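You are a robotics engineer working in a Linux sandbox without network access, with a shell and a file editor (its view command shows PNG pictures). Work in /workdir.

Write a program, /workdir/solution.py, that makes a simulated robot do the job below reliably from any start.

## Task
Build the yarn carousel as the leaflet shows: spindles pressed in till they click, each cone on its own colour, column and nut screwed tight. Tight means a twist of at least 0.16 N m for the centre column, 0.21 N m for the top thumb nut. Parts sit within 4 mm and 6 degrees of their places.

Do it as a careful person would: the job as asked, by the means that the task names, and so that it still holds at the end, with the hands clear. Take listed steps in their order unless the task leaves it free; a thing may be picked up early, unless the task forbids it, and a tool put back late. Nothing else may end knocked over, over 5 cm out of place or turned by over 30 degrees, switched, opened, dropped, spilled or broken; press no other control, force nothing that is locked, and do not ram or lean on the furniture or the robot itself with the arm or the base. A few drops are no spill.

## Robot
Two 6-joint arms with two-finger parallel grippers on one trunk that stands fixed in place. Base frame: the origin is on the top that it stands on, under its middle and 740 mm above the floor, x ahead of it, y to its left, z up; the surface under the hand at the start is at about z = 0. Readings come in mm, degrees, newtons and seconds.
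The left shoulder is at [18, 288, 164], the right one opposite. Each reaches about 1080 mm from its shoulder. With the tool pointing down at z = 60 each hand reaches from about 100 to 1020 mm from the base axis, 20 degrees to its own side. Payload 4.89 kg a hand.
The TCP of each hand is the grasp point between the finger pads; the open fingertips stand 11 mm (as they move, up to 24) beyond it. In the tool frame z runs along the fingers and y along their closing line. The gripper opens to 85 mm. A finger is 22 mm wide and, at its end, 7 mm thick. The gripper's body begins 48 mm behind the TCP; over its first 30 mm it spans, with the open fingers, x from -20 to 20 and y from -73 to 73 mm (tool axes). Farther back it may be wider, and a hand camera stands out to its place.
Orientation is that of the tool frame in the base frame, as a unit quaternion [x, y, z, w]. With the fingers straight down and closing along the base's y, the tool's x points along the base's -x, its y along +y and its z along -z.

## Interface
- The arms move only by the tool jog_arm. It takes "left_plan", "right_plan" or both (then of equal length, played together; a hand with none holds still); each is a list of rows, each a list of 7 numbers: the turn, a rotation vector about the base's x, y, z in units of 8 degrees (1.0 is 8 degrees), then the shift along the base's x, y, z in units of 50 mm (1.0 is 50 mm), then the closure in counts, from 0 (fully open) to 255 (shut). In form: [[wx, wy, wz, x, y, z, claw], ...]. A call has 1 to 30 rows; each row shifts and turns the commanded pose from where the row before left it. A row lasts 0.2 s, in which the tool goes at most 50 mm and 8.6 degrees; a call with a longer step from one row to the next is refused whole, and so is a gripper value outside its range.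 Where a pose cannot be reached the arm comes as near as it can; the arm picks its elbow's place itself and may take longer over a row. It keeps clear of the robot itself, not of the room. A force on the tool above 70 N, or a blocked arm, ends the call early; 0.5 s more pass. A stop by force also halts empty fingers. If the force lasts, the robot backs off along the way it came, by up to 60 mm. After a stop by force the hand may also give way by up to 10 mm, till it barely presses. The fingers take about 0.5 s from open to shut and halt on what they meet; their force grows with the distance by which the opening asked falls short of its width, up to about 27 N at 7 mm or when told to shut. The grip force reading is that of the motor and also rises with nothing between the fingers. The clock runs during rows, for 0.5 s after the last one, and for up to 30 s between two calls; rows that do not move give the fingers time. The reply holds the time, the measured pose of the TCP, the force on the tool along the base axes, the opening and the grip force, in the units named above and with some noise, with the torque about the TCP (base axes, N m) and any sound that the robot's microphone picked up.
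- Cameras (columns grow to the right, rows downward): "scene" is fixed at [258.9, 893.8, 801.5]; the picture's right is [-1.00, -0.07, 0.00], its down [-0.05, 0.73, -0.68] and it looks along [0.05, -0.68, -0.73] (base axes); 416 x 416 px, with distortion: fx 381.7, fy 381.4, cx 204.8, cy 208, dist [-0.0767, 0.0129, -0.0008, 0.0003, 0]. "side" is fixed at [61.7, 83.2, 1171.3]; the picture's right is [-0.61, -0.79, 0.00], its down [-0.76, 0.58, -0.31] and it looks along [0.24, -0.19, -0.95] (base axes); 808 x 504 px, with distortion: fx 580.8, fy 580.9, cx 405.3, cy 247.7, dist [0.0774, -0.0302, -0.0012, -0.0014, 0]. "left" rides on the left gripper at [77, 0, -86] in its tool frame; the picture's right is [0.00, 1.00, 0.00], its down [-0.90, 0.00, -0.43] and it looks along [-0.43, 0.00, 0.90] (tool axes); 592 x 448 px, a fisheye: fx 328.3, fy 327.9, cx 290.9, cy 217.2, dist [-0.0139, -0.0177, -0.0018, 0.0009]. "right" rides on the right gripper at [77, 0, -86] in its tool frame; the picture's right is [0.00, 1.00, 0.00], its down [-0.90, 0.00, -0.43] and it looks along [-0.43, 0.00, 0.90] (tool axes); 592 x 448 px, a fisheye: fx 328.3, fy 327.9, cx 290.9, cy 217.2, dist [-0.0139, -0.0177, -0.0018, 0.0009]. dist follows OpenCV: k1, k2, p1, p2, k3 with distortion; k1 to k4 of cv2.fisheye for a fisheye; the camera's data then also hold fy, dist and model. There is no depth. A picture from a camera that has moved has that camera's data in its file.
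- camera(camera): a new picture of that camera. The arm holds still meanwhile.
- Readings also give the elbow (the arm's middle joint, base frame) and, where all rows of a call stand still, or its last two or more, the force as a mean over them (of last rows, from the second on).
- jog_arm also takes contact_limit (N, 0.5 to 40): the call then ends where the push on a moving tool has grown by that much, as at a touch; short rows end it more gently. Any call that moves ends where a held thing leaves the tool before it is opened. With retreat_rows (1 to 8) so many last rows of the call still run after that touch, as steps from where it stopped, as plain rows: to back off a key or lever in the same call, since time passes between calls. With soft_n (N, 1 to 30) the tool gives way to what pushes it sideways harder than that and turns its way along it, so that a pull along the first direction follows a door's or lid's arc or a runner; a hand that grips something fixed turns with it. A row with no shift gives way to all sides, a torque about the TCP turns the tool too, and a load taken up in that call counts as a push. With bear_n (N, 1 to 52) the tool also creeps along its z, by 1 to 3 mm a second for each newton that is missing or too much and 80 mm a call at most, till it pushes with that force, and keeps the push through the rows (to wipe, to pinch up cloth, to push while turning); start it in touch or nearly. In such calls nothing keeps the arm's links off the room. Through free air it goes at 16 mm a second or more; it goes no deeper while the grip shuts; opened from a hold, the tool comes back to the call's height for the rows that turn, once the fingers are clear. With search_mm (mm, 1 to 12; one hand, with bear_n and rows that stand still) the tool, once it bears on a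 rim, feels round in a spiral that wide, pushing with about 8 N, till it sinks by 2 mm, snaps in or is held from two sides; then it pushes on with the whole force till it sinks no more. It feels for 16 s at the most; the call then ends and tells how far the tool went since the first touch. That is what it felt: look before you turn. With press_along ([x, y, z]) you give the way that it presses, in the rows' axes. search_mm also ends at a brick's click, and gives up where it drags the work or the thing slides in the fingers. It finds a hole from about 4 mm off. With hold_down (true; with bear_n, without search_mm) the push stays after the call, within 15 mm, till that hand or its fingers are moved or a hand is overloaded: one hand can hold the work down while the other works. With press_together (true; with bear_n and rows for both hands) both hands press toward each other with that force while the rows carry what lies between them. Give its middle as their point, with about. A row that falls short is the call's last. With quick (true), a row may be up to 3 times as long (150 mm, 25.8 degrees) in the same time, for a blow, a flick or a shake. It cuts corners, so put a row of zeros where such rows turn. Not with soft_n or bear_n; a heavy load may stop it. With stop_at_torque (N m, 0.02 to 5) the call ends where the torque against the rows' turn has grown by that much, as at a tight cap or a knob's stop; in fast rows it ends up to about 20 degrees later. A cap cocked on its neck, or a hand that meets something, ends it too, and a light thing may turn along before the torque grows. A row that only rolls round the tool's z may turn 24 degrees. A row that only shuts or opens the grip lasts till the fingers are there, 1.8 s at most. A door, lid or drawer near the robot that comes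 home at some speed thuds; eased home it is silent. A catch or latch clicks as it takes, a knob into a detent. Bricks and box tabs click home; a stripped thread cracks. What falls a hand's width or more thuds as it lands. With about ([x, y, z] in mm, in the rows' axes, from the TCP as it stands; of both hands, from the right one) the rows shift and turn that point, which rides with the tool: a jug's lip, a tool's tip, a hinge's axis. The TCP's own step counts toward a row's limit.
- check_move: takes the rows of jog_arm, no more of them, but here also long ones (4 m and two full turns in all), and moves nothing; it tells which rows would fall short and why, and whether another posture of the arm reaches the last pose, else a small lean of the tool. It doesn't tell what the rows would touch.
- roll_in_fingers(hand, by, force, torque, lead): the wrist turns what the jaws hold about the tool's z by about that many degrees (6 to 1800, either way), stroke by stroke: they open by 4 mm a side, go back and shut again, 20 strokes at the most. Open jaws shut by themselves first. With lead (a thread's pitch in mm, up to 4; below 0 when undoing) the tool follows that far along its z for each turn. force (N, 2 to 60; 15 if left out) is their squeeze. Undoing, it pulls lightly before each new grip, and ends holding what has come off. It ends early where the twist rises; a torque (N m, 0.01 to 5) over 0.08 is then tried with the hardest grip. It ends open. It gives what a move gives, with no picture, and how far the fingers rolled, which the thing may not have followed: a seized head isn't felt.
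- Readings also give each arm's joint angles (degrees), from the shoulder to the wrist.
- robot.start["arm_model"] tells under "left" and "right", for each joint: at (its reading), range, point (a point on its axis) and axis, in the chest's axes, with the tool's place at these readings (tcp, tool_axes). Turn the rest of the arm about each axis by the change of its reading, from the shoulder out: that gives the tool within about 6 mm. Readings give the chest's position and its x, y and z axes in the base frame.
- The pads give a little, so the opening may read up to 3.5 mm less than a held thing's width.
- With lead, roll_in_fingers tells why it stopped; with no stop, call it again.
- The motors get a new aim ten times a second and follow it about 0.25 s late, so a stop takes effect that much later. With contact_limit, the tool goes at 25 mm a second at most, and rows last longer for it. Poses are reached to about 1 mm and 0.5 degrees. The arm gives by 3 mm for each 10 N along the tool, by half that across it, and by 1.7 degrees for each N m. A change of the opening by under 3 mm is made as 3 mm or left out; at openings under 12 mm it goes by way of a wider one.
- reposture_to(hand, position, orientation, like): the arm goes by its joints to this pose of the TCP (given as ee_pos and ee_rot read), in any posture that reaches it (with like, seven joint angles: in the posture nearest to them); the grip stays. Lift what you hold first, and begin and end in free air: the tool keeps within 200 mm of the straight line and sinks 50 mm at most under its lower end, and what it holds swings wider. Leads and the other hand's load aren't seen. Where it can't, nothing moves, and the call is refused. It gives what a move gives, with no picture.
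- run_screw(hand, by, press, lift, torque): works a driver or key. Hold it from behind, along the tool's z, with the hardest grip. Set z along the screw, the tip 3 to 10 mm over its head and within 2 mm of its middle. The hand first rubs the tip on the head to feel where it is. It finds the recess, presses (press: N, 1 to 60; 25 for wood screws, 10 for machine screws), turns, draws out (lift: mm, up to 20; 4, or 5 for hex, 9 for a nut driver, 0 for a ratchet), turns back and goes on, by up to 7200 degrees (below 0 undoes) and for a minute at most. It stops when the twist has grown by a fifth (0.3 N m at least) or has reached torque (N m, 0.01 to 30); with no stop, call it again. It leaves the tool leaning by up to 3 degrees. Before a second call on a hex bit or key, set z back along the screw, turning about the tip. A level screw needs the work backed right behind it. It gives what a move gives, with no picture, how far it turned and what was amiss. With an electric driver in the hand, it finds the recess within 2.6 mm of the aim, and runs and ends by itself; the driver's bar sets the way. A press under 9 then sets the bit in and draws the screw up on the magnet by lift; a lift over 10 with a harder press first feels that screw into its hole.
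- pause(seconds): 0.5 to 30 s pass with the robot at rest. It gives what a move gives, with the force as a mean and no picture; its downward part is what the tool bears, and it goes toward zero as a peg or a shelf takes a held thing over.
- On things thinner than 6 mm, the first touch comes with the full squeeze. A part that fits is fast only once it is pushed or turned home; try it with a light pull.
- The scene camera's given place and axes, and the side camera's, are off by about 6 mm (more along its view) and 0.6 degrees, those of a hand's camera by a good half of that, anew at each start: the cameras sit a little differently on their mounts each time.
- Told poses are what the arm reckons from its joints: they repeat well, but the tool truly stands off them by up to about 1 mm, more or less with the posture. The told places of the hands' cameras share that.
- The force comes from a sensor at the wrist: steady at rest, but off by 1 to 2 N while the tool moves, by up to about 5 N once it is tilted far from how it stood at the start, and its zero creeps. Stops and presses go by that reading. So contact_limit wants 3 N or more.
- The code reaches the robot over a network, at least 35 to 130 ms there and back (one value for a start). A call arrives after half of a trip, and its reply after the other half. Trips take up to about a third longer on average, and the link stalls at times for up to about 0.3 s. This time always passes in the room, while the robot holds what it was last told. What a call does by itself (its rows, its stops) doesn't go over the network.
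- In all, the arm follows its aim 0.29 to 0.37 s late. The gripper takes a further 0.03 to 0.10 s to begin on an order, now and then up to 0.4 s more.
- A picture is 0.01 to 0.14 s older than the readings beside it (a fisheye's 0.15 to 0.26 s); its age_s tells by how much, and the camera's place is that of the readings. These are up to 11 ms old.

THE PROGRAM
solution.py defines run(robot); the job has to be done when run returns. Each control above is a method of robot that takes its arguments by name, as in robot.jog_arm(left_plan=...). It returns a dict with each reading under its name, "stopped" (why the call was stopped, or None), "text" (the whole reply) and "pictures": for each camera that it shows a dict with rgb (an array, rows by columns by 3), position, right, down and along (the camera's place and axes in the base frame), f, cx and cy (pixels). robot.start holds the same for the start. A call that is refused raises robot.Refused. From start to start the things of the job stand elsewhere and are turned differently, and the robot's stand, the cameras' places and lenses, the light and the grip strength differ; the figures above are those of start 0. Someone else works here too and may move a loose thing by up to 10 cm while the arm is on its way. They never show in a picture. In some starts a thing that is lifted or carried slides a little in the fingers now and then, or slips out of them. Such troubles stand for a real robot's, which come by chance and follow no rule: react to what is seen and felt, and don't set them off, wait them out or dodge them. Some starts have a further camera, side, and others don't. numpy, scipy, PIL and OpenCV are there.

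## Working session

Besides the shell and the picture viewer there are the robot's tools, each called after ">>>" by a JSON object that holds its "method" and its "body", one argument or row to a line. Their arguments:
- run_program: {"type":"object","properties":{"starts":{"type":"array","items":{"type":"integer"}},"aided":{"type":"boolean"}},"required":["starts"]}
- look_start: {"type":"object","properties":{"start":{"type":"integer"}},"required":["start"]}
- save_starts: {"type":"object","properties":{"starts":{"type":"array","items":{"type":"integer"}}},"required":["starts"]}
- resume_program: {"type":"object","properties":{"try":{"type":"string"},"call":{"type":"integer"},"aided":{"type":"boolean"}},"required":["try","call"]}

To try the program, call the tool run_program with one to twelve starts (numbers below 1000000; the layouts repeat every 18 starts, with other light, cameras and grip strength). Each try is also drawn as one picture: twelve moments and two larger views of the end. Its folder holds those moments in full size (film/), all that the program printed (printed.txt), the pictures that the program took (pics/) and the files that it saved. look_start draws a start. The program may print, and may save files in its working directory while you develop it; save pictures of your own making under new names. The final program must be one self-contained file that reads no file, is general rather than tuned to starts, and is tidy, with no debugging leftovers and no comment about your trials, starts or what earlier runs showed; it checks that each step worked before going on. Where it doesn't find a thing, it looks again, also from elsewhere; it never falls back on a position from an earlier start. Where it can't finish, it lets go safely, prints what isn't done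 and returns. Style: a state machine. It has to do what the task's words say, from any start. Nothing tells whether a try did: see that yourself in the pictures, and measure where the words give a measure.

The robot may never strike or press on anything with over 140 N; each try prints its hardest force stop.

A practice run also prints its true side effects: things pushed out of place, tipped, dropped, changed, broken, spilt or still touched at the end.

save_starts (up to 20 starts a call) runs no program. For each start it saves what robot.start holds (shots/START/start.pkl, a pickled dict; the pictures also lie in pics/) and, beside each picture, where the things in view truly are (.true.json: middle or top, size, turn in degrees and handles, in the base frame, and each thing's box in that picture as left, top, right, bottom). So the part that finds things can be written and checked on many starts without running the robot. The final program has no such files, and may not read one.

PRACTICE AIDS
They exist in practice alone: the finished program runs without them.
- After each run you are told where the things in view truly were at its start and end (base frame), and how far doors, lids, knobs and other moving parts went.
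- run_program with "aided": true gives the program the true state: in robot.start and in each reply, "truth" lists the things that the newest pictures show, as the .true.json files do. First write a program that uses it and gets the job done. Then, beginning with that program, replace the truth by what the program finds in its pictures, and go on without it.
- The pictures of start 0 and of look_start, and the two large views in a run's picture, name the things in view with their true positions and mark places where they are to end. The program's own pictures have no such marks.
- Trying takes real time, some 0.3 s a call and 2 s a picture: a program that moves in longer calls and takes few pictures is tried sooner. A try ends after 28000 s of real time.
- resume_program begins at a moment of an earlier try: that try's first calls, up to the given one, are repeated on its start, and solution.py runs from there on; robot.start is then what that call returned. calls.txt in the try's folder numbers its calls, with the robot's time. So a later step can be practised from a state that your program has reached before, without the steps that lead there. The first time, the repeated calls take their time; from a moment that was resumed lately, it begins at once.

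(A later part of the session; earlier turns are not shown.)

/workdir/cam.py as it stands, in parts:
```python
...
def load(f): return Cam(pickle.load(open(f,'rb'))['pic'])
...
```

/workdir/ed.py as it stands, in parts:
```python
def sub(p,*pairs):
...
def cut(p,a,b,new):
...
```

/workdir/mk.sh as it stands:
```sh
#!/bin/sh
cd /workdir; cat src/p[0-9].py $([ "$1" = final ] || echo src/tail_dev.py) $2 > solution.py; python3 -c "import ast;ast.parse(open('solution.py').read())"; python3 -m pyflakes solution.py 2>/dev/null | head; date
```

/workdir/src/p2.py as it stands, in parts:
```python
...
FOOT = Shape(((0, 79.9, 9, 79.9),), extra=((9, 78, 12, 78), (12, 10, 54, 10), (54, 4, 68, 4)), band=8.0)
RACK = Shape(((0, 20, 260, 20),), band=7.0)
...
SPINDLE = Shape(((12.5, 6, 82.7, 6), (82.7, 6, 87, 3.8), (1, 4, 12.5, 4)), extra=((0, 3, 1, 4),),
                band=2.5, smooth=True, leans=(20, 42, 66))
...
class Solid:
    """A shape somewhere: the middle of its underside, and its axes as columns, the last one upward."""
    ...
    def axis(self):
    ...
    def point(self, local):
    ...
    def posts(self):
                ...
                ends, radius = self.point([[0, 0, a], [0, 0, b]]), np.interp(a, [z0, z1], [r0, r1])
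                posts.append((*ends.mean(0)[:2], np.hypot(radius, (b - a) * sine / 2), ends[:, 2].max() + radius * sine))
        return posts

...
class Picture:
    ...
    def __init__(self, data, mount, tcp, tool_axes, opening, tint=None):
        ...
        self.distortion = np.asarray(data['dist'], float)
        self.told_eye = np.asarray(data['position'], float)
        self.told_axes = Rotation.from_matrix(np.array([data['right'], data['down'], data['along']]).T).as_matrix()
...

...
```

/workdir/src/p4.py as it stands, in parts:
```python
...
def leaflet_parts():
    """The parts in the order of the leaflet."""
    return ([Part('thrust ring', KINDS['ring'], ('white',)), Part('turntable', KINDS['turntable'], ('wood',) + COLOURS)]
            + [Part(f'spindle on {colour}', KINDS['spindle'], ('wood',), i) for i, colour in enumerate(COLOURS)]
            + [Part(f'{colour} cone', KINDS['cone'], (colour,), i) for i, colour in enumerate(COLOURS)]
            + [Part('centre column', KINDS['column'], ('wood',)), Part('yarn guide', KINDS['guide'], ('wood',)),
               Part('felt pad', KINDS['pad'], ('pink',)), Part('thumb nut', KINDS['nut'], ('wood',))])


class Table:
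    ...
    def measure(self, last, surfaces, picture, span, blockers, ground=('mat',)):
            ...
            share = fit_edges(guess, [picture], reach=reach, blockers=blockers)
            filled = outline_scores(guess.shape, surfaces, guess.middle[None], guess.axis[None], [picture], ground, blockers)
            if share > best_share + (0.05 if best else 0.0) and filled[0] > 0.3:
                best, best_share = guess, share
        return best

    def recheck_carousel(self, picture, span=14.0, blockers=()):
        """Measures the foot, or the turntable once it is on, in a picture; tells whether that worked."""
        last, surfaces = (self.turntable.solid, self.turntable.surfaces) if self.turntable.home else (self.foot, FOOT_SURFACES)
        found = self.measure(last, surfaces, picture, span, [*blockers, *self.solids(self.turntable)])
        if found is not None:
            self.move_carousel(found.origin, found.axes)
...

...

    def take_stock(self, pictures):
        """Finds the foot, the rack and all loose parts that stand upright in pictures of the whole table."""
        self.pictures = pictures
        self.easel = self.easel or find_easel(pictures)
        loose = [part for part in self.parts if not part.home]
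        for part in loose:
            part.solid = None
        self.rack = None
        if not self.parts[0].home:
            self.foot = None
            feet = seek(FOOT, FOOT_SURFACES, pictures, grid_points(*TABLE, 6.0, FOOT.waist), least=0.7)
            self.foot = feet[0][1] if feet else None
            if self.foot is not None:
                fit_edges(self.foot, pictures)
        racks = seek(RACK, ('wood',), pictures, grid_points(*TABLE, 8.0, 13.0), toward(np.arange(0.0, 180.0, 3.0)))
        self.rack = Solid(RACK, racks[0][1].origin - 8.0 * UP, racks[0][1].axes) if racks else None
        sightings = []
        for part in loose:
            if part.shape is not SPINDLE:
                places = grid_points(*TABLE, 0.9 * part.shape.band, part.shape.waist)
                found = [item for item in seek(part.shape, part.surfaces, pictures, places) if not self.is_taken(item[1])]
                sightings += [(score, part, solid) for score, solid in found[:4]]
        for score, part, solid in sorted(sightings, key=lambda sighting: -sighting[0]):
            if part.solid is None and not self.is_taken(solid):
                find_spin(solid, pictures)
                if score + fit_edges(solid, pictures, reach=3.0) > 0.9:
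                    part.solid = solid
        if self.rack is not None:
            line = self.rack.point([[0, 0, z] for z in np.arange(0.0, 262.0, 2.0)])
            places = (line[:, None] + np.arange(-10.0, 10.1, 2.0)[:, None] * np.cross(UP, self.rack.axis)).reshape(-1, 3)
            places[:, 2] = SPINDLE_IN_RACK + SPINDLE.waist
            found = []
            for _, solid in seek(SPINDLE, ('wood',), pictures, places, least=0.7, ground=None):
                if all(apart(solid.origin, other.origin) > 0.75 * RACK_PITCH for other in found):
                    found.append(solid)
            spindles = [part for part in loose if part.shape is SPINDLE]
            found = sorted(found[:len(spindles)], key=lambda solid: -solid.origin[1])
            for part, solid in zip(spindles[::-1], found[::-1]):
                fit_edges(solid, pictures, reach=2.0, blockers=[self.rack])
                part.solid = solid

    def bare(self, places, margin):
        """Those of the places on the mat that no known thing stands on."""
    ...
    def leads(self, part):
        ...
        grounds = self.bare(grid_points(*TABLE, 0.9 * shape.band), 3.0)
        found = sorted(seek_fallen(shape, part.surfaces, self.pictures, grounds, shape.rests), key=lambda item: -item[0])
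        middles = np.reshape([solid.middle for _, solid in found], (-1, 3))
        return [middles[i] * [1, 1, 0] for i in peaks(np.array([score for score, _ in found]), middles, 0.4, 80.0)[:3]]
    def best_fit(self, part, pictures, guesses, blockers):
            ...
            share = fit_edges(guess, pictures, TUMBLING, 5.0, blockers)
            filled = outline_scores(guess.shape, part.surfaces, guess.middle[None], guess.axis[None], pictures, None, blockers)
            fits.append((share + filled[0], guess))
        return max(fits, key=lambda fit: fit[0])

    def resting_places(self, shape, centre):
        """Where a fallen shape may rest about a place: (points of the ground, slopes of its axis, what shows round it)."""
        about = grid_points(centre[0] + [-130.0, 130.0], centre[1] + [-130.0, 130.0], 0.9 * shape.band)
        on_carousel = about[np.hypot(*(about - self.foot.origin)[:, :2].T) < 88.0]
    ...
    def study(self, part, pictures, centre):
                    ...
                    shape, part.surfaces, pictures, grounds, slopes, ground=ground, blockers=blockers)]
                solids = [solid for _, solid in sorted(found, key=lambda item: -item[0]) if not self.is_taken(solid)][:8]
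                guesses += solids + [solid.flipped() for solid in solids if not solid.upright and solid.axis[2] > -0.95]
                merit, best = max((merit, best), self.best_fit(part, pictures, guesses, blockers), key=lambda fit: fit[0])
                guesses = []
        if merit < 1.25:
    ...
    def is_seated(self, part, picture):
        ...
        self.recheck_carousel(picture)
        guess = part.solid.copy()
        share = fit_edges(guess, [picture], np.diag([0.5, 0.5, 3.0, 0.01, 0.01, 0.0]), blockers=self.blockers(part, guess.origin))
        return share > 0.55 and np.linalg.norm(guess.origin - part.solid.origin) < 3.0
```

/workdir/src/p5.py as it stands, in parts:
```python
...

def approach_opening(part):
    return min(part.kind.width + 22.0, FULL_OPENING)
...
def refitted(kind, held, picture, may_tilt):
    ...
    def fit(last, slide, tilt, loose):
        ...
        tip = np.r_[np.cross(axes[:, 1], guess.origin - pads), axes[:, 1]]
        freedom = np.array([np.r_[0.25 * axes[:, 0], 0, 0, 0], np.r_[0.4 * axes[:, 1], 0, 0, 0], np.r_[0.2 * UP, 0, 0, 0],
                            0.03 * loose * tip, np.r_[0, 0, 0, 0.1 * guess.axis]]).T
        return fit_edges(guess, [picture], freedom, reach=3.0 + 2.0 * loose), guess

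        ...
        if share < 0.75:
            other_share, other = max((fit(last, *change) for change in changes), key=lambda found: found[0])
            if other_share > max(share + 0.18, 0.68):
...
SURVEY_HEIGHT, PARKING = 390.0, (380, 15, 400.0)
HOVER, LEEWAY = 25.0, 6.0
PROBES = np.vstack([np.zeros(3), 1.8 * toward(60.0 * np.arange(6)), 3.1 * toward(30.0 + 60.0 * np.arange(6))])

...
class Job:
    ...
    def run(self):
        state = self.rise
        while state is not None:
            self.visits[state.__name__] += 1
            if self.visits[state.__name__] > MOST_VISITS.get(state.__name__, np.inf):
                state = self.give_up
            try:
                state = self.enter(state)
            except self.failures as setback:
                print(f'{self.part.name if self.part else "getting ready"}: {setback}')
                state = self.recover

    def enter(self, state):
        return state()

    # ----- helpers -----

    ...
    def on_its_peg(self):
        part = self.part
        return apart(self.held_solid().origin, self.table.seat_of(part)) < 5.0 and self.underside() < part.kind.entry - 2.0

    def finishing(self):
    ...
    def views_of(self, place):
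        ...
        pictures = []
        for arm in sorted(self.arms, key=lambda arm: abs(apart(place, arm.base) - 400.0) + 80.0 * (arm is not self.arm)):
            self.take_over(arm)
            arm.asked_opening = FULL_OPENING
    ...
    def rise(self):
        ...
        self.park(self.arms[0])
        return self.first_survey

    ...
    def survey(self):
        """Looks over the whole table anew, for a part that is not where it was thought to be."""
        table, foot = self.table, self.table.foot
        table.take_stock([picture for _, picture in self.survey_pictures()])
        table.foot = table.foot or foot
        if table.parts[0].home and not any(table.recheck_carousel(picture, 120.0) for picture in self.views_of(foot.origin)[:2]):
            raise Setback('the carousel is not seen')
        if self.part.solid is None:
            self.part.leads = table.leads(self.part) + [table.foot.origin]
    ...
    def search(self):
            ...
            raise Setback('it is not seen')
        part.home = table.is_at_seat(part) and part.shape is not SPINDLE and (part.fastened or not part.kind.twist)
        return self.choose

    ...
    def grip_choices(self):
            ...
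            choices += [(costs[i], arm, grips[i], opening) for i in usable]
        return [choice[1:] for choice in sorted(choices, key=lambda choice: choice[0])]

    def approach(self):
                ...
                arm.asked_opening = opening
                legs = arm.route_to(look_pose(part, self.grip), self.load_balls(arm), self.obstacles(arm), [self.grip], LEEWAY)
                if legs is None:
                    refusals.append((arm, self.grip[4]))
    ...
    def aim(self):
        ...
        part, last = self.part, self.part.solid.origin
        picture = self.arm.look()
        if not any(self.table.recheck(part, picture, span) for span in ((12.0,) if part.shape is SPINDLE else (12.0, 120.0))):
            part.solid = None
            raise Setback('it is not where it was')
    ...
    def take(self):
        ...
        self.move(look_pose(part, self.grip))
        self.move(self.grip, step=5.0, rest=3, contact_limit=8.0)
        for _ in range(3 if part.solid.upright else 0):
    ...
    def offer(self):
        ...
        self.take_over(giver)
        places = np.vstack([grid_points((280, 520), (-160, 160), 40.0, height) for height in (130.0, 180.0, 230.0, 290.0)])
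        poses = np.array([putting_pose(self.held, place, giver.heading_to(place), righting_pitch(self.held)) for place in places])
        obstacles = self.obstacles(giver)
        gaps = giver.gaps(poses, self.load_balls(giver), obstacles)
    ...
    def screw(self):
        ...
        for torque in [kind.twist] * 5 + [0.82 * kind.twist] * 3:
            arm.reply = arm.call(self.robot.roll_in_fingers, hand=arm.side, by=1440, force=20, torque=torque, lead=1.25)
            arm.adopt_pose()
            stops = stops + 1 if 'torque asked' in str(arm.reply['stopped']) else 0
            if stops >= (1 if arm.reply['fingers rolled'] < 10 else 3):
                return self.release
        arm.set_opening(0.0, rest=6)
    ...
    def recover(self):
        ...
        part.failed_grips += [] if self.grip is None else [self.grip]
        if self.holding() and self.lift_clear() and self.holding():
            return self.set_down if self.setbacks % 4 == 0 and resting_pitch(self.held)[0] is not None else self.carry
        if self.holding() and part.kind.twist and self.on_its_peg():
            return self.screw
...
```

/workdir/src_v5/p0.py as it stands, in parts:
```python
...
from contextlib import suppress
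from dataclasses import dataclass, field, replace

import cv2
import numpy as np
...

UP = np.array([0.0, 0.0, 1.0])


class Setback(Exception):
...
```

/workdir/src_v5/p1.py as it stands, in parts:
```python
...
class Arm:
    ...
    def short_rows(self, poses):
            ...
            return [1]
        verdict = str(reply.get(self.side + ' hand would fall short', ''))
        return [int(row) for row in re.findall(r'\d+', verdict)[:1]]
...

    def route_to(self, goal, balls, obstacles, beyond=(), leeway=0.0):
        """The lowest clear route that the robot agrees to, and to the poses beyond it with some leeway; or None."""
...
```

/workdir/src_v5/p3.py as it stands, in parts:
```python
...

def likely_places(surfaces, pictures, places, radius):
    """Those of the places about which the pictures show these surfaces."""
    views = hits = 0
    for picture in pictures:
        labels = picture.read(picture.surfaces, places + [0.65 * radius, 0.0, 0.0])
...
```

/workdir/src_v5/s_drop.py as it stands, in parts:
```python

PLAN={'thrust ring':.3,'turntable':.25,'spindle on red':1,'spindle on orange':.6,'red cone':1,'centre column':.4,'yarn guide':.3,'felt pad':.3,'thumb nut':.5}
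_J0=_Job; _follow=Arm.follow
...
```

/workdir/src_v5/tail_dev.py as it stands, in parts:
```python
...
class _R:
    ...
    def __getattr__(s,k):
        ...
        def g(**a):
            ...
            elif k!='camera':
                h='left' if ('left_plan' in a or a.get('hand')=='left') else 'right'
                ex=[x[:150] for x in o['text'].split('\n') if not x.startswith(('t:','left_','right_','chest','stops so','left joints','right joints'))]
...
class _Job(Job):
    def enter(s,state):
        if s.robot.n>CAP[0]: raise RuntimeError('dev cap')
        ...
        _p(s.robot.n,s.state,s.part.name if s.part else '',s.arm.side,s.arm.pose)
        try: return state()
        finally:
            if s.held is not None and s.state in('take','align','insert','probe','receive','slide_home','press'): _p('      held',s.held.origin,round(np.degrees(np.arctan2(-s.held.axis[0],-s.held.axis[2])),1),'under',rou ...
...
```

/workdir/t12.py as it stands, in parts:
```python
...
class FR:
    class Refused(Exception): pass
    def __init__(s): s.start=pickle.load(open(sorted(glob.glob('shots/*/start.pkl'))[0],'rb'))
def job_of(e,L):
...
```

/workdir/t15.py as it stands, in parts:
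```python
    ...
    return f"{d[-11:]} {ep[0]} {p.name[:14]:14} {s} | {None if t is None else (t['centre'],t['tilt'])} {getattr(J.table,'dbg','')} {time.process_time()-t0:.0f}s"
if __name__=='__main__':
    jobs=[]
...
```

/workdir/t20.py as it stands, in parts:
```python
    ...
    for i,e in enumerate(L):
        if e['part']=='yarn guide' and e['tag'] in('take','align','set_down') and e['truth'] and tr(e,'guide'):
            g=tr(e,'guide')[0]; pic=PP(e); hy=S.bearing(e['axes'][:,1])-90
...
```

```bash
cd /workdir && cat > e16.py <<'EOF'
from ed import *
sub('p2.py',
"""                posts.append((*ends.mean(0)[:2], np.hypot(radius, (b - a) * sine / 2), ends[:, 2].max() + radius * sine))
""","""                top = ends[:, 2].max() + radius * sine
                posts.append((*ends.mean(0)[:2], np.hypot(radius, (b - a) * sine / 2), top))
""")
sub('p3.py',
"""def likely_places(surfaces, pictures, places, radius):
    \"\"\"Those of the places about which the pictures show these surfaces.\"\"\"
    views = hits = 0
""","""def filling(solid, surfaces, pictures, ground, blockers):
    return outline_scores(solid.shape, surfaces, solid.middle[None], solid.axis[None], pictures, ground, blockers)[0]


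def likely_places(surfaces, pictures, places, radius):
    \"\"\"Those of the places about which the pictures show these surfaces.\"\"\"
    views, hits = np.zeros((2, len(places)))
""")
sub('p4.py',
"""            filled = outline_scores(guess.shape, surfaces, guess.middle[None], guess.axis[None], [picture], ground, blockers)
            if share > best_share + (0.05 if best else 0.0) and filled[0] > 0.3:
""","""            better = share > best_share + (0.05 if best else 0.0)
            if better and filling(guess, surfaces, [picture], ground, blockers) > 0.3:
""",
"""        last, surfaces = (self.turntable.solid, self.turntable.surfaces) if self.turntable.home else (self.foot, FOOT_SURFACES)
        found = self.measure(last, surfaces, picture, span, [*blockers, *self.solids(self.turntable)])
""","""        turntable = self.turntable
        last, surfaces = (turntable.solid, turntable.surfaces) if turntable.home else (self.foot, FOOT_SURFACES)
        found = self.measure(last, surfaces, picture, span, [*blockers, *self.solids(turntable)])
""",
"""            filled = outline_scores(guess.shape, part.surfaces, guess.middle[None], guess.axis[None], pictures, None, blockers)
            fits.append((share + filled[0], guess))
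""","""            fits.append((share + filling(guess, part.surfaces, pictures, None, blockers), guess))
""",
"""        found = sorted(seek_fallen(shape, part.surfaces, self.pictures, grounds, shape.rests), key=lambda item: -item[0])
""","""        found = seek_fallen(shape, part.surfaces, self.pictures, grounds, shape.rests)
""",
"""        \"\"\"Where a fallen shape may rest about a place: (points of the ground, slopes of its axis, what shows round it).\"\"\"
""","""        \"\"\"How a fallen shape may rest about a place, first flat and then leaning.

        Each way is given as (points of the ground, slopes of the axis, surfaces that show round it).
        \"\"\"
""",
"""                solids = [solid for _, solid in sorted(found, key=lambda item: -item[0]) if not self.is_taken(solid)][:8]
                guesses += solids + [solid.flipped() for solid in solids if not solid.upright and solid.axis[2] > -0.95]
                merit, best = max((merit, best), self.best_fit(part, pictures, guesses, blockers), key=lambda fit: fit[0])
""","""                solids = [solid for _, solid in sorted(found, key=FIRST, reverse=True) if not self.is_taken(solid)][:8]
                guesses += solids + [solid.flipped() for solid in solids if not solid.upright and solid.axis[2] > -0.95]
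                merit, best = max((merit, best), self.best_fit(part, pictures, guesses, blockers), key=FIRST)
""",
"return max(fits, key=lambda fit: fit[0])","return max(fits, key=FIRST)",
"""        guess = part.solid.copy()
        share = fit_edges(guess, [picture], np.diag([0.5, 0.5, 3.0, 0.01, 0.01, 0.0]), blockers=self.blockers(part, guess.origin))
""","""        guess, freedom = part.solid.copy(), np.diag([0.5, 0.5, 3.0, 0.01, 0.01, 0.0])
        share = fit_edges(guess, [picture], freedom, blockers=self.blockers(part, guess.origin))
""")
cut('p4.py',"    def take_stock(self, pictures):","    def bare(self",'''    def take_stock(self, pictures):
        """Finds the foot, the rack and all loose parts that stand upright in pictures of the whole table."""
        self.pictures = pictures
        self.easel = self.easel or find_easel(pictures)
        loose = [part for part in self.parts if not part.home]
        for part in loose:
            part.solid = None
        if not self.parts[0].home:
            feet = seek(FOOT, FOOT_SURFACES, pictures, grid_points(*TABLE, 6.0, FOOT.waist), least=0.7)
            if feet:
                self.foot = feet[0][1]
                fit_edges(self.foot, pictures)
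        racks = seek(RACK, ('wood',), pictures, grid_points(*TABLE, 8.0, 13.0), toward(np.arange(0.0, 180.0, 3.0)))
        self.rack = Solid(RACK, racks[0][1].origin - 8.0 * UP, racks[0][1].axes) if racks else None
        self.find_standing([part for part in loose if part.shape is not SPINDLE])
        if self.rack is not None:
            self.find_in_rack([part for part in loose if part.shape is SPINDLE])

    def find_standing(self, parts):
        """Finds parts that stand on the mat; where two claim one place, the better match gets it."""
        sightings = []
        for part in parts:
            places = grid_points(*TABLE, 0.9 * part.shape.band, part.shape.waist)
            found = seek(part.shape, part.surfaces, self.pictures, places)
            sightings += [(score, part, solid) for score, solid in found if not self.is_taken(solid)][:4]
        for score, part, solid in sorted(sightings, key=FIRST, reverse=True):
            if part.solid is None and not self.is_taken(solid):
                find_spin(solid, self.pictures)
                if score + fit_edges(solid, self.pictures, reach=3.0) > 0.9:
                    part.solid = solid

    def find_in_rack(self, spindles):
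        """Finds the spindles that stand in the rack, and allots them from left to right."""
        line = self.rack.point([[0, 0, z] for z in np.arange(0.0, 262.0, 2.0)])
        places = (line[:, None] + np.arange(-10.0, 10.1, 2.0)[:, None] * np.cross(UP, self.rack.axis)).reshape(-1, 3)
        places[:, 2] = SPINDLE_IN_RACK + SPINDLE.waist
        found = []
        for _, solid in seek(SPINDLE, ('wood',), self.pictures, places, least=0.7, ground=None):
            if all(apart(solid.origin, other.origin) > 0.75 * RACK_PITCH for other in found):
                found.append(solid)
        for part, solid in zip(spindles[::-1], sorted(found[:len(spindles)], key=lambda solid: solid.origin[1])):
            fit_edges(solid, self.pictures, reach=2.0, blockers=[self.rack])
            part.solid = solid

''')
sub('p0.py',"from dataclasses import dataclass, field, replace\n","from dataclasses import dataclass, field, replace\nfrom operator import itemgetter\n",
"UP = np.array([0.0, 0.0, 1.0])\n","UP = np.array([0.0, 0.0, 1.0])\nFIRST = itemgetter(0)\n")
sub('p5.py',
"""        freedom = np.array([np.r_[0.25 * axes[:, 0], 0, 0, 0], np.r_[0.4 * axes[:, 1], 0, 0, 0], np.r_[0.2 * UP, 0, 0, 0],
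                            0.03 * loose * tip, np.r_[0, 0, 0, 0.1 * guess.axis]]).T
""","""        shifts = [np.r_[shift, 0, 0, 0] for shift in (0.25 * axes[:, 0], 0.4 * axes[:, 1], 0.2 * UP)]
        freedom = np.array(shifts + [0.03 * loose * tip, np.r_[0, 0, 0, 0.1 * guess.axis]]).T
""",
"key=lambda found: found[0])","key=FIRST)",
"sorted(choices, key=lambda choice: choice[0])","sorted(choices, key=FIRST)",
"""        while state is not None:
            self.visits[state.__name__] += 1
            if self.visits[state.__name__] > MOST_VISITS.get(state.__name__, np.inf):
                state = self.give_up
            try:
                state = self.enter(state)
            except self.failures as setback:
                print(f'{self.part.name if self.part else "getting ready"}: {setback}')
                state = self.recover

    def enter(self, state):
        return state()
""","""        while state is not None:
            state = self.step(state)

    def step(self, state):
        \"\"\"Runs a state and gives the next one: recover after a setback, give_up once a state has come too often.\"\"\"
        self.visits[state.__name__] += 1
        if self.visits[state.__name__] > MOST_VISITS.get(state.__name__, np.inf):
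            return self.give_up
        try:
            return state()
        except self.failures as setback:
            print(f'{self.part.name if self.part else "getting ready"}: {setback}')
            return self.recover
""",
"""        for arm in sorted(self.arms, key=lambda arm: abs(apart(place, arm.base) - 400.0) + 80.0 * (arm is not self.arm)):
""","""        costs = {arm: abs(apart(place, arm.base) - 400.0) + 80.0 * (arm is not self.arm) for arm in self.arms}
        for arm in sorted(costs, key=costs.get):
""",
"""        table, foot = self.table, self.table.foot
        table.take_stock([picture for _, picture in self.survey_pictures()])
        table.foot = table.foot or foot
        if table.parts[0].home and not any(table.recheck_carousel(picture, 120.0) for picture in self.views_of(foot.origin)[:2]):
            raise Setback('the carousel is not seen')
""","""        table = self.table
        table.take_stock([picture for _, picture in self.survey_pictures()])
        if table.parts[0].home:
            if not any(table.recheck_carousel(picture, 120.0) for picture in self.views_of(table.foot.origin)):
                raise Setback('the carousel is not seen')
""",
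"""        part.home = table.is_at_seat(part) and part.shape is not SPINDLE and (part.fastened or not part.kind.twist)
""","""        part.home = table.is_at_seat(part) and part.shape is not SPINDLE and (part.fastened or not part.kind.twist)
""",
"""                legs = arm.route_to(look_pose(part, self.grip), self.load_balls(arm), self.obstacles(arm), [self.grip], LEEWAY)
""","""                over = look_pose(part, self.grip)
                legs = arm.route_to(over, self.load_balls(arm), self.obstacles(arm), [self.grip], LEEWAY)
""",
"""        picture = self.arm.look()
        if not any(self.table.recheck(part, picture, span) for span in ((12.0,) if part.shape is SPINDLE else (12.0, 120.0))):
""","""        picture, spans = self.arm.look(), (12.0,) if part.shape is SPINDLE else (12.0, 120.0)
        if not any(self.table.recheck(part, picture, span) for span in spans):
""",
"""        places = np.vstack([grid_points((280, 520), (-160, 160), 40.0, height) for height in (130.0, 180.0, 230.0, 290.0)])
        poses = np.array([putting_pose(self.held, place, giver.heading_to(place), righting_pitch(self.held)) for place in places])
""","""        places = np.vstack([grid_points((280, 520), (-160, 160), 40.0, z) for z in (130.0, 180.0, 230.0, 290.0)])
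        pitch = righting_pitch(self.held)
        poses = np.array([putting_pose(self.held, place, giver.heading_to(place), pitch) for place in places])
""",
"""            arm.reply = arm.call(self.robot.roll_in_fingers, hand=arm.side, by=1440, force=20, torque=torque, lead=1.25)
            arm.adopt_pose()
            stops = stops + 1 if 'torque asked' in str(arm.reply['stopped']) else 0
            if stops >= (1 if arm.reply['fingers rolled'] < 10 else 3):
""","""            tight, rolled = arm.roll(torque, THREAD_PITCH)
            stops = stops + 1 if tight else 0
            if stops >= (1 if rolled < 10.0 else 3):
""",
"HOVER, LEEWAY = 25.0, 6.0\n","HOVER, LEEWAY, THREAD_PITCH = 25.0, 6.0, 1.25\n",
"""            return self.set_down if self.setbacks % 4 == 0 and resting_pitch(self.held)[0] is not None else self.carry
""","""            regrip = self.setbacks % 4 == 0 and resting_pitch(self.held)[0] is not None
            return self.set_down if regrip else self.carry
""",
"""        if self.holding() and self.lift_clear() and self.holding():
            regrip""","""        if self.holding() and self.lift_clear() and self.holding():
            regrip""")
sub('p1.py',
"""    def route_to(self""","""    def roll(self, torque, lead):
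        \"\"\"Screws down what is between the fingers; tells whether the torque was reached, and how far they rolled.\"\"\"
        self.reply = self.call(self.robot.roll_in_fingers, hand=self.side, by=1440, force=20, torque=torque, lead=lead)
        self.adopt_pose()
        return 'torque asked' in str(self.reply['stopped']), self.reply.get('fingers rolled', 0.0)

    def route_to(self""")
sub('tail_dev.py',"    def enter(s,state):","    def step(s,state):","        try: return state()\n","        try: return super().step(state)\n")
EOF
python3 e16.py; ./mk.sh final; awk 'length($0)>120 {print FILENAME":"FNR": "$0}' src/p[0-9].py; python3 - <<'EOF'
import re,ast
s=open('/workdir/solution.py').read(); t=ast.parse(s)
names=set()
for n in ast.walk(t):
    if isinstance(n,(ast.FunctionDef,ast.ClassDef)): names.add(n.name)
    if isinstance(n,ast.Name) and isinstance(n.ctx,ast.Store): names.add(n.id)
    if isinstance(n,ast.Attribute) and isinstance(n.ctx,ast.Store): names.add(n.attr)
    if isinstance(n,ast.arg): names.add(n.arg)
print([n for n in names if len(re.findall(r'\b'+n+r'\b',s))<2])
EOF
```

```text
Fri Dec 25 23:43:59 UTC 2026
src/p5.py:257:         return apart(self.held_solid().origin, self.table.seat_of(part)) < 5.0 and self.underside() < part.kind.entry - 2.0
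src/p5.py:733:         if table.is_seated(part, self.arm.look()) or sum(table.is_seated(part, view) for view in self.views_of(place)) > 1:
[]
```

```bash
cd /workdir && python3 - <<'EOF'
from ed import *
sub('p5.py',
"""        part = self.part
        return apart(self.held_solid().origin, self.table.seat_of(part)) < 5.0 and self.underside() < part.kind.entry - 2.0
""","""        underside = self.held_solid().origin
        return apart(underside, self.table.seat_of(self.part)) < 5.0 and underside[2] < self.part.kind.entry - 2.0
""",
"""        if table.is_seated(part, self.arm.look()) or sum(table.is_seated(part, view) for view in self.views_of(place)) > 1:
            return self.choose
""","""        if table.is_seated(part, self.arm.look()):
            return self.choose
        if sum(table.is_seated(part, view) for view in self.views_of(place)) > 1:
            return self.choose
""")
EOF
./mk.sh; cat > fuzz.py <<'EOF'
# a kinematic fake robot: pictures blank / replayed at random; moves stop at random
from t15 import *
import traceback,io,contextlib
R=S.Rotation
class Fake:
    class Refused(Exception): pass
    def __init__(s,seed,mode,L=None):
        s.start=pickle.load(open(sorted(glob.glob('shots/*/start.pkl'))[0],'rb')); s.r=dict(s.start); s.rng=np.random.default_rng(seed); s.mode=mode; s.n=0; s.L=L; s.width=None
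        s.cam={h:(np.array(s.r[h+'_ee_pos']),R.from_quat(s.r[h+'_ee_rot']).as_matrix(),s.start['pictures'][h]) for h in('left','right')}
    def rep(s,**k):
        s.n+=1
        if s.n>6000: raise RuntimeError('endless')
        o=dict(s.r); o.update(text='',stopped=None); o.update(k); return o
    def jog_arm(s,**a):
        h='left' if 'left_plan' in a else 'right'; rows=np.array(a[h+'_plan'])
        assert np.isfinite(rows).all() and 1<=len(rows)<=30 and 0.5<=a.get('contact_limit',1)<=40
        assert np.linalg.norm(rows[:,3:6],axis=1).max()<=1.0001 and np.linalg.norm(rows[:,:3],axis=1).max()*8<=8.6,rows
        stop=s.rng.random()<s.mode.get('stop',0)
        if stop: rows=rows[:s.rng.integers(1,len(rows)+1)]
        q=R.from_quat(s.r[h+'_ee_rot'])
        for w in rows[:,:3]: q=R.from_rotvec(w*8,degrees=True)*q
        s.r[h+'_ee_rot']=q.as_quat(); s.r[h+'_ee_pos']=np.array(s.r[h+'_ee_pos'])+rows[:,3:6].sum(0)*50
        op=85*(1-rows[-1,6]/255)
        if s.job.part is not None and op<s.job.part.kind.width and s.rng.random()>s.mode.get('slip',0) and s.r[h+'_opening']>=s.job.part.kind.width-.1: op=s.job.part.kind.width
        s.r[h+'_opening']=op
        return s.rep(stopped='x' if stop else None,heard=s.rng.choice(['','','','','','','','','snap','pop']) if s.mode.get('sound') else '')
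    def check_move(s,**a):
        h='left' if 'left_plan' in a else 'right'; assert len(a[h+'_plan'])<=30
        return s.rep(**({h+' hand would fall short':'row %d'%s.rng.integers(1,20)} if s.rng.random()<s.mode.get('short',0) else {}))
    def roll_in_fingers(s,**a): return s.rep(stopped=s.rng.choice(['torque asked','x']),**{'fingers rolled':s.rng.choice([0,100])})
    def camera(s,camera):
        p0,a0,d=s.cam[camera]; d=dict(d); p=np.array(s.r[camera+'_ee_pos']); T=R.from_quat(s.r[camera+'_ee_rot']).as_matrix()@a0.T
        d['position']=p+T@(np.array(d['position'])-p0)
        for k in('right','down','along'): d[k]=T@np.array(d[k])
        d['rgb']=np.full_like(d['rgb'],s.mode.get('grey',100))
        return s.rep(pictures={camera:d})
def one(a):
    seed,mode,i=a; f=Fake(seed,mode); J=f.job=S.Job(f); out=io.StringIO(); t=time.time()
    try:
        with contextlib.redirect_stdout(out):
            if i is None: J.run()
            else:
                d='runs/033_start78'; L=LL(d); K=job_at(d,i); J.table=K.table; J.table.pictures=[PP(x) for x in L if x['tag']=='first_survey']
                if mode.get('trust'):
                    T=J.table; T.recheck=lambda *a:f.rng.random()<.9; T.recheck_carousel=lambda *a:f.rng.random()<.9; T.is_seated=lambda *a:f.rng.random()<.7
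                    home={p:p.solid for p in T.parts}; T.study=lambda p,*a:home[p].copy() if f.rng.random()<.8 else None; T.leads=lambda p:[]
                    def ts(pics):
                        for p in T.parts:
                            if not p.home: p.solid=home[p].copy() if f.rng.random()<.9 else None
                    T.take_stock=ts
                st=J.choose
                while st is not None: st=J.step(st)
    except Exception: return f'{a} CRASH\n'+traceback.format_exc()[-900:]
    o=out.getvalue().strip().split('\n'); return f'{a} calls {f.n} {time.time()-t:.0f}s {len(o)} | {o[-2][:70] if len(o)>1 else ""} | {o[-1][:50]}'
if __name__=='__main__':
    L=LL('runs/033_start78'); at=lambda n:[i for i,e in enumerate(L) if e['part']==n][0]
    jobs=[(0,{},None),(0,{'grey':0},None),(0,{'short':1},None),(0,{'stop':1},None),(0,{},at('thrust ring')),(0,{'short':1},at('red cone'))]
    jobs+=[(k,{'trust':1,'stop':.08,'slip':.03,'short':.3,'sound':1},at(n)) for k,n in enumerate(['thrust ring','spindle on blue','green cone','centre column','yarn guide','thumb nut']*2)]
    with Pool(2) as P:
        for r in P.imap_unordered(one,jobs): print(r,flush=True)
EOF
timeout 560 python3 fuzz.py 2>&1 | cut -c1-260
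```

```text
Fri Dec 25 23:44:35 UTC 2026
S:602: RuntimeWarning: divide by zero encountered in scalar divide
S:602: RuntimeWarning: invalid value encountered in multiply
(0, {}, None) calls 112 4s 4 | getting ready: the foot or the leaflet is not seen | Not done: thrust ring, turntable, spindle on red, 
(0, {'grey': 0}, None) calls 112 4s 4 | getting ready: the foot or the leaflet is not seen | Not done: thrust ring, turntable, spindle on red, 
(0, {'stop': 1}, None) calls 14 0s 4 | getting ready: the arm was stopped on its way | Not done: thrust ring, turntable, spindle on red, 
(0, {'short': 1}, None) calls 32 0s 4 | getting ready: no way to park the left arm | Not done: thrust ring, turntable, spindle on red, 
(0, {}, 18) calls 156 10s 5 | thrust ring: it is not seen | Not done: thrust ring, turntable, spindle on red, 
(0, {'trust': 1, 'stop': 0.08, 'slip': 0.03, 'short': 0.3, 'sound': 1}, 18) calls 117 3s 6 | turntable: the arm was stopped on its way | Not done: turntable, spindle on red, spindle on or
(1, {'trust': 1, 'stop': 0.08, 'slip': 0.03, 'short': 0.3, 'sound': 1}, 39) calls 228 3s 12 | spindle on red: the arm was stopped on its way | Not done: spindle on red, spindle on orange, spind
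(0, {'short': 1}, 45) calls 81 16s 16 | red cone: no way to park the right arm | Not done: red cone, orange cone, yellow cone, gree
(2, {'trust': 1, 'stop': 0.08, 'slip': 0.03, 'short': 0.3, 'sound': 1}, 57) calls 173 3s 6 | spindle on red: it did not click home | Not done: spindle on red, spindle on purple, blue 
(3, {'trust': 1, 'stop': 0.08, 'slip': 0.03, 'short': 0.3, 'sound': 1}, 69) calls 156 2s 10 | spindle on red: the arm was stopped on its way | Not done: spindle on red, spindle on orange, spind
(5, {'trust': 1, 'stop': 0.08, 'slip': 0.03, 'short': 0.3, 'sound': 1}, 84) calls 110 3s 10 | spindle on yellow: there is no way to press it | Not done: spindle on yellow, spindle on purple, th
(4, {'trust': 1, 'stop': 0.08, 'slip': 0.03, 'short': 0.3, 'sound': 1}, 73) calls 261 4s 9 | spindle on red: the arm was stopped on its way | Not done: spindle on red, spindle on orange, spind
(7, {'trust': 1, 'stop': 0.08, 'slip': 0.03, 'short': 0.3, 'sound': 1}, 39) calls 193 3s 9 | spindle on red: it did not click home | Not done: spindle on red, spindle on orange, spind
(8, {'trust': 1, 'stop': 0.08, 'slip': 0.03, 'short': 0.3, 'sound': 1}, 57) calls 461 6s 17 | spindle on orange: it did not click home | Not done: spindle on yellow, spindle on green, spi
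(6, {'trust': 1, 'stop': 0.08, 'slip': 0.03, 'short': 0.3, 'sound': 1}, 18) calls 420 11s 20 | spindle on red: the arm was stopped on its way | Not done: spindle on red, spindle on orange, spind
(9, {'trust': 1, 'stop': 0.08, 'slip': 0.03, 'short': 0.3, 'sound': 1}, 69) calls 142 3s 8 | spindle on red: it is not seen | Not done: spindle on red, spindle on orange, spind
(10, {'trust': 1, 'stop': 0.08, 'slip': 0.03, 'short': 0.3, 'sound': 1}, 73) calls 84 2s 6 | spindle on purple: there is no way to press it | Not done: spindle on purple, felt pad, thumb nut
(11, {'trust': 1, 'stop': 0.08, 'slip': 0.03, 'short': 0.3, 'sound': 1}, 84) calls 56 2s 8 | spindle on yellow: there is no way to press it | Not done: spindle on yellow, spindle on purple, th
```

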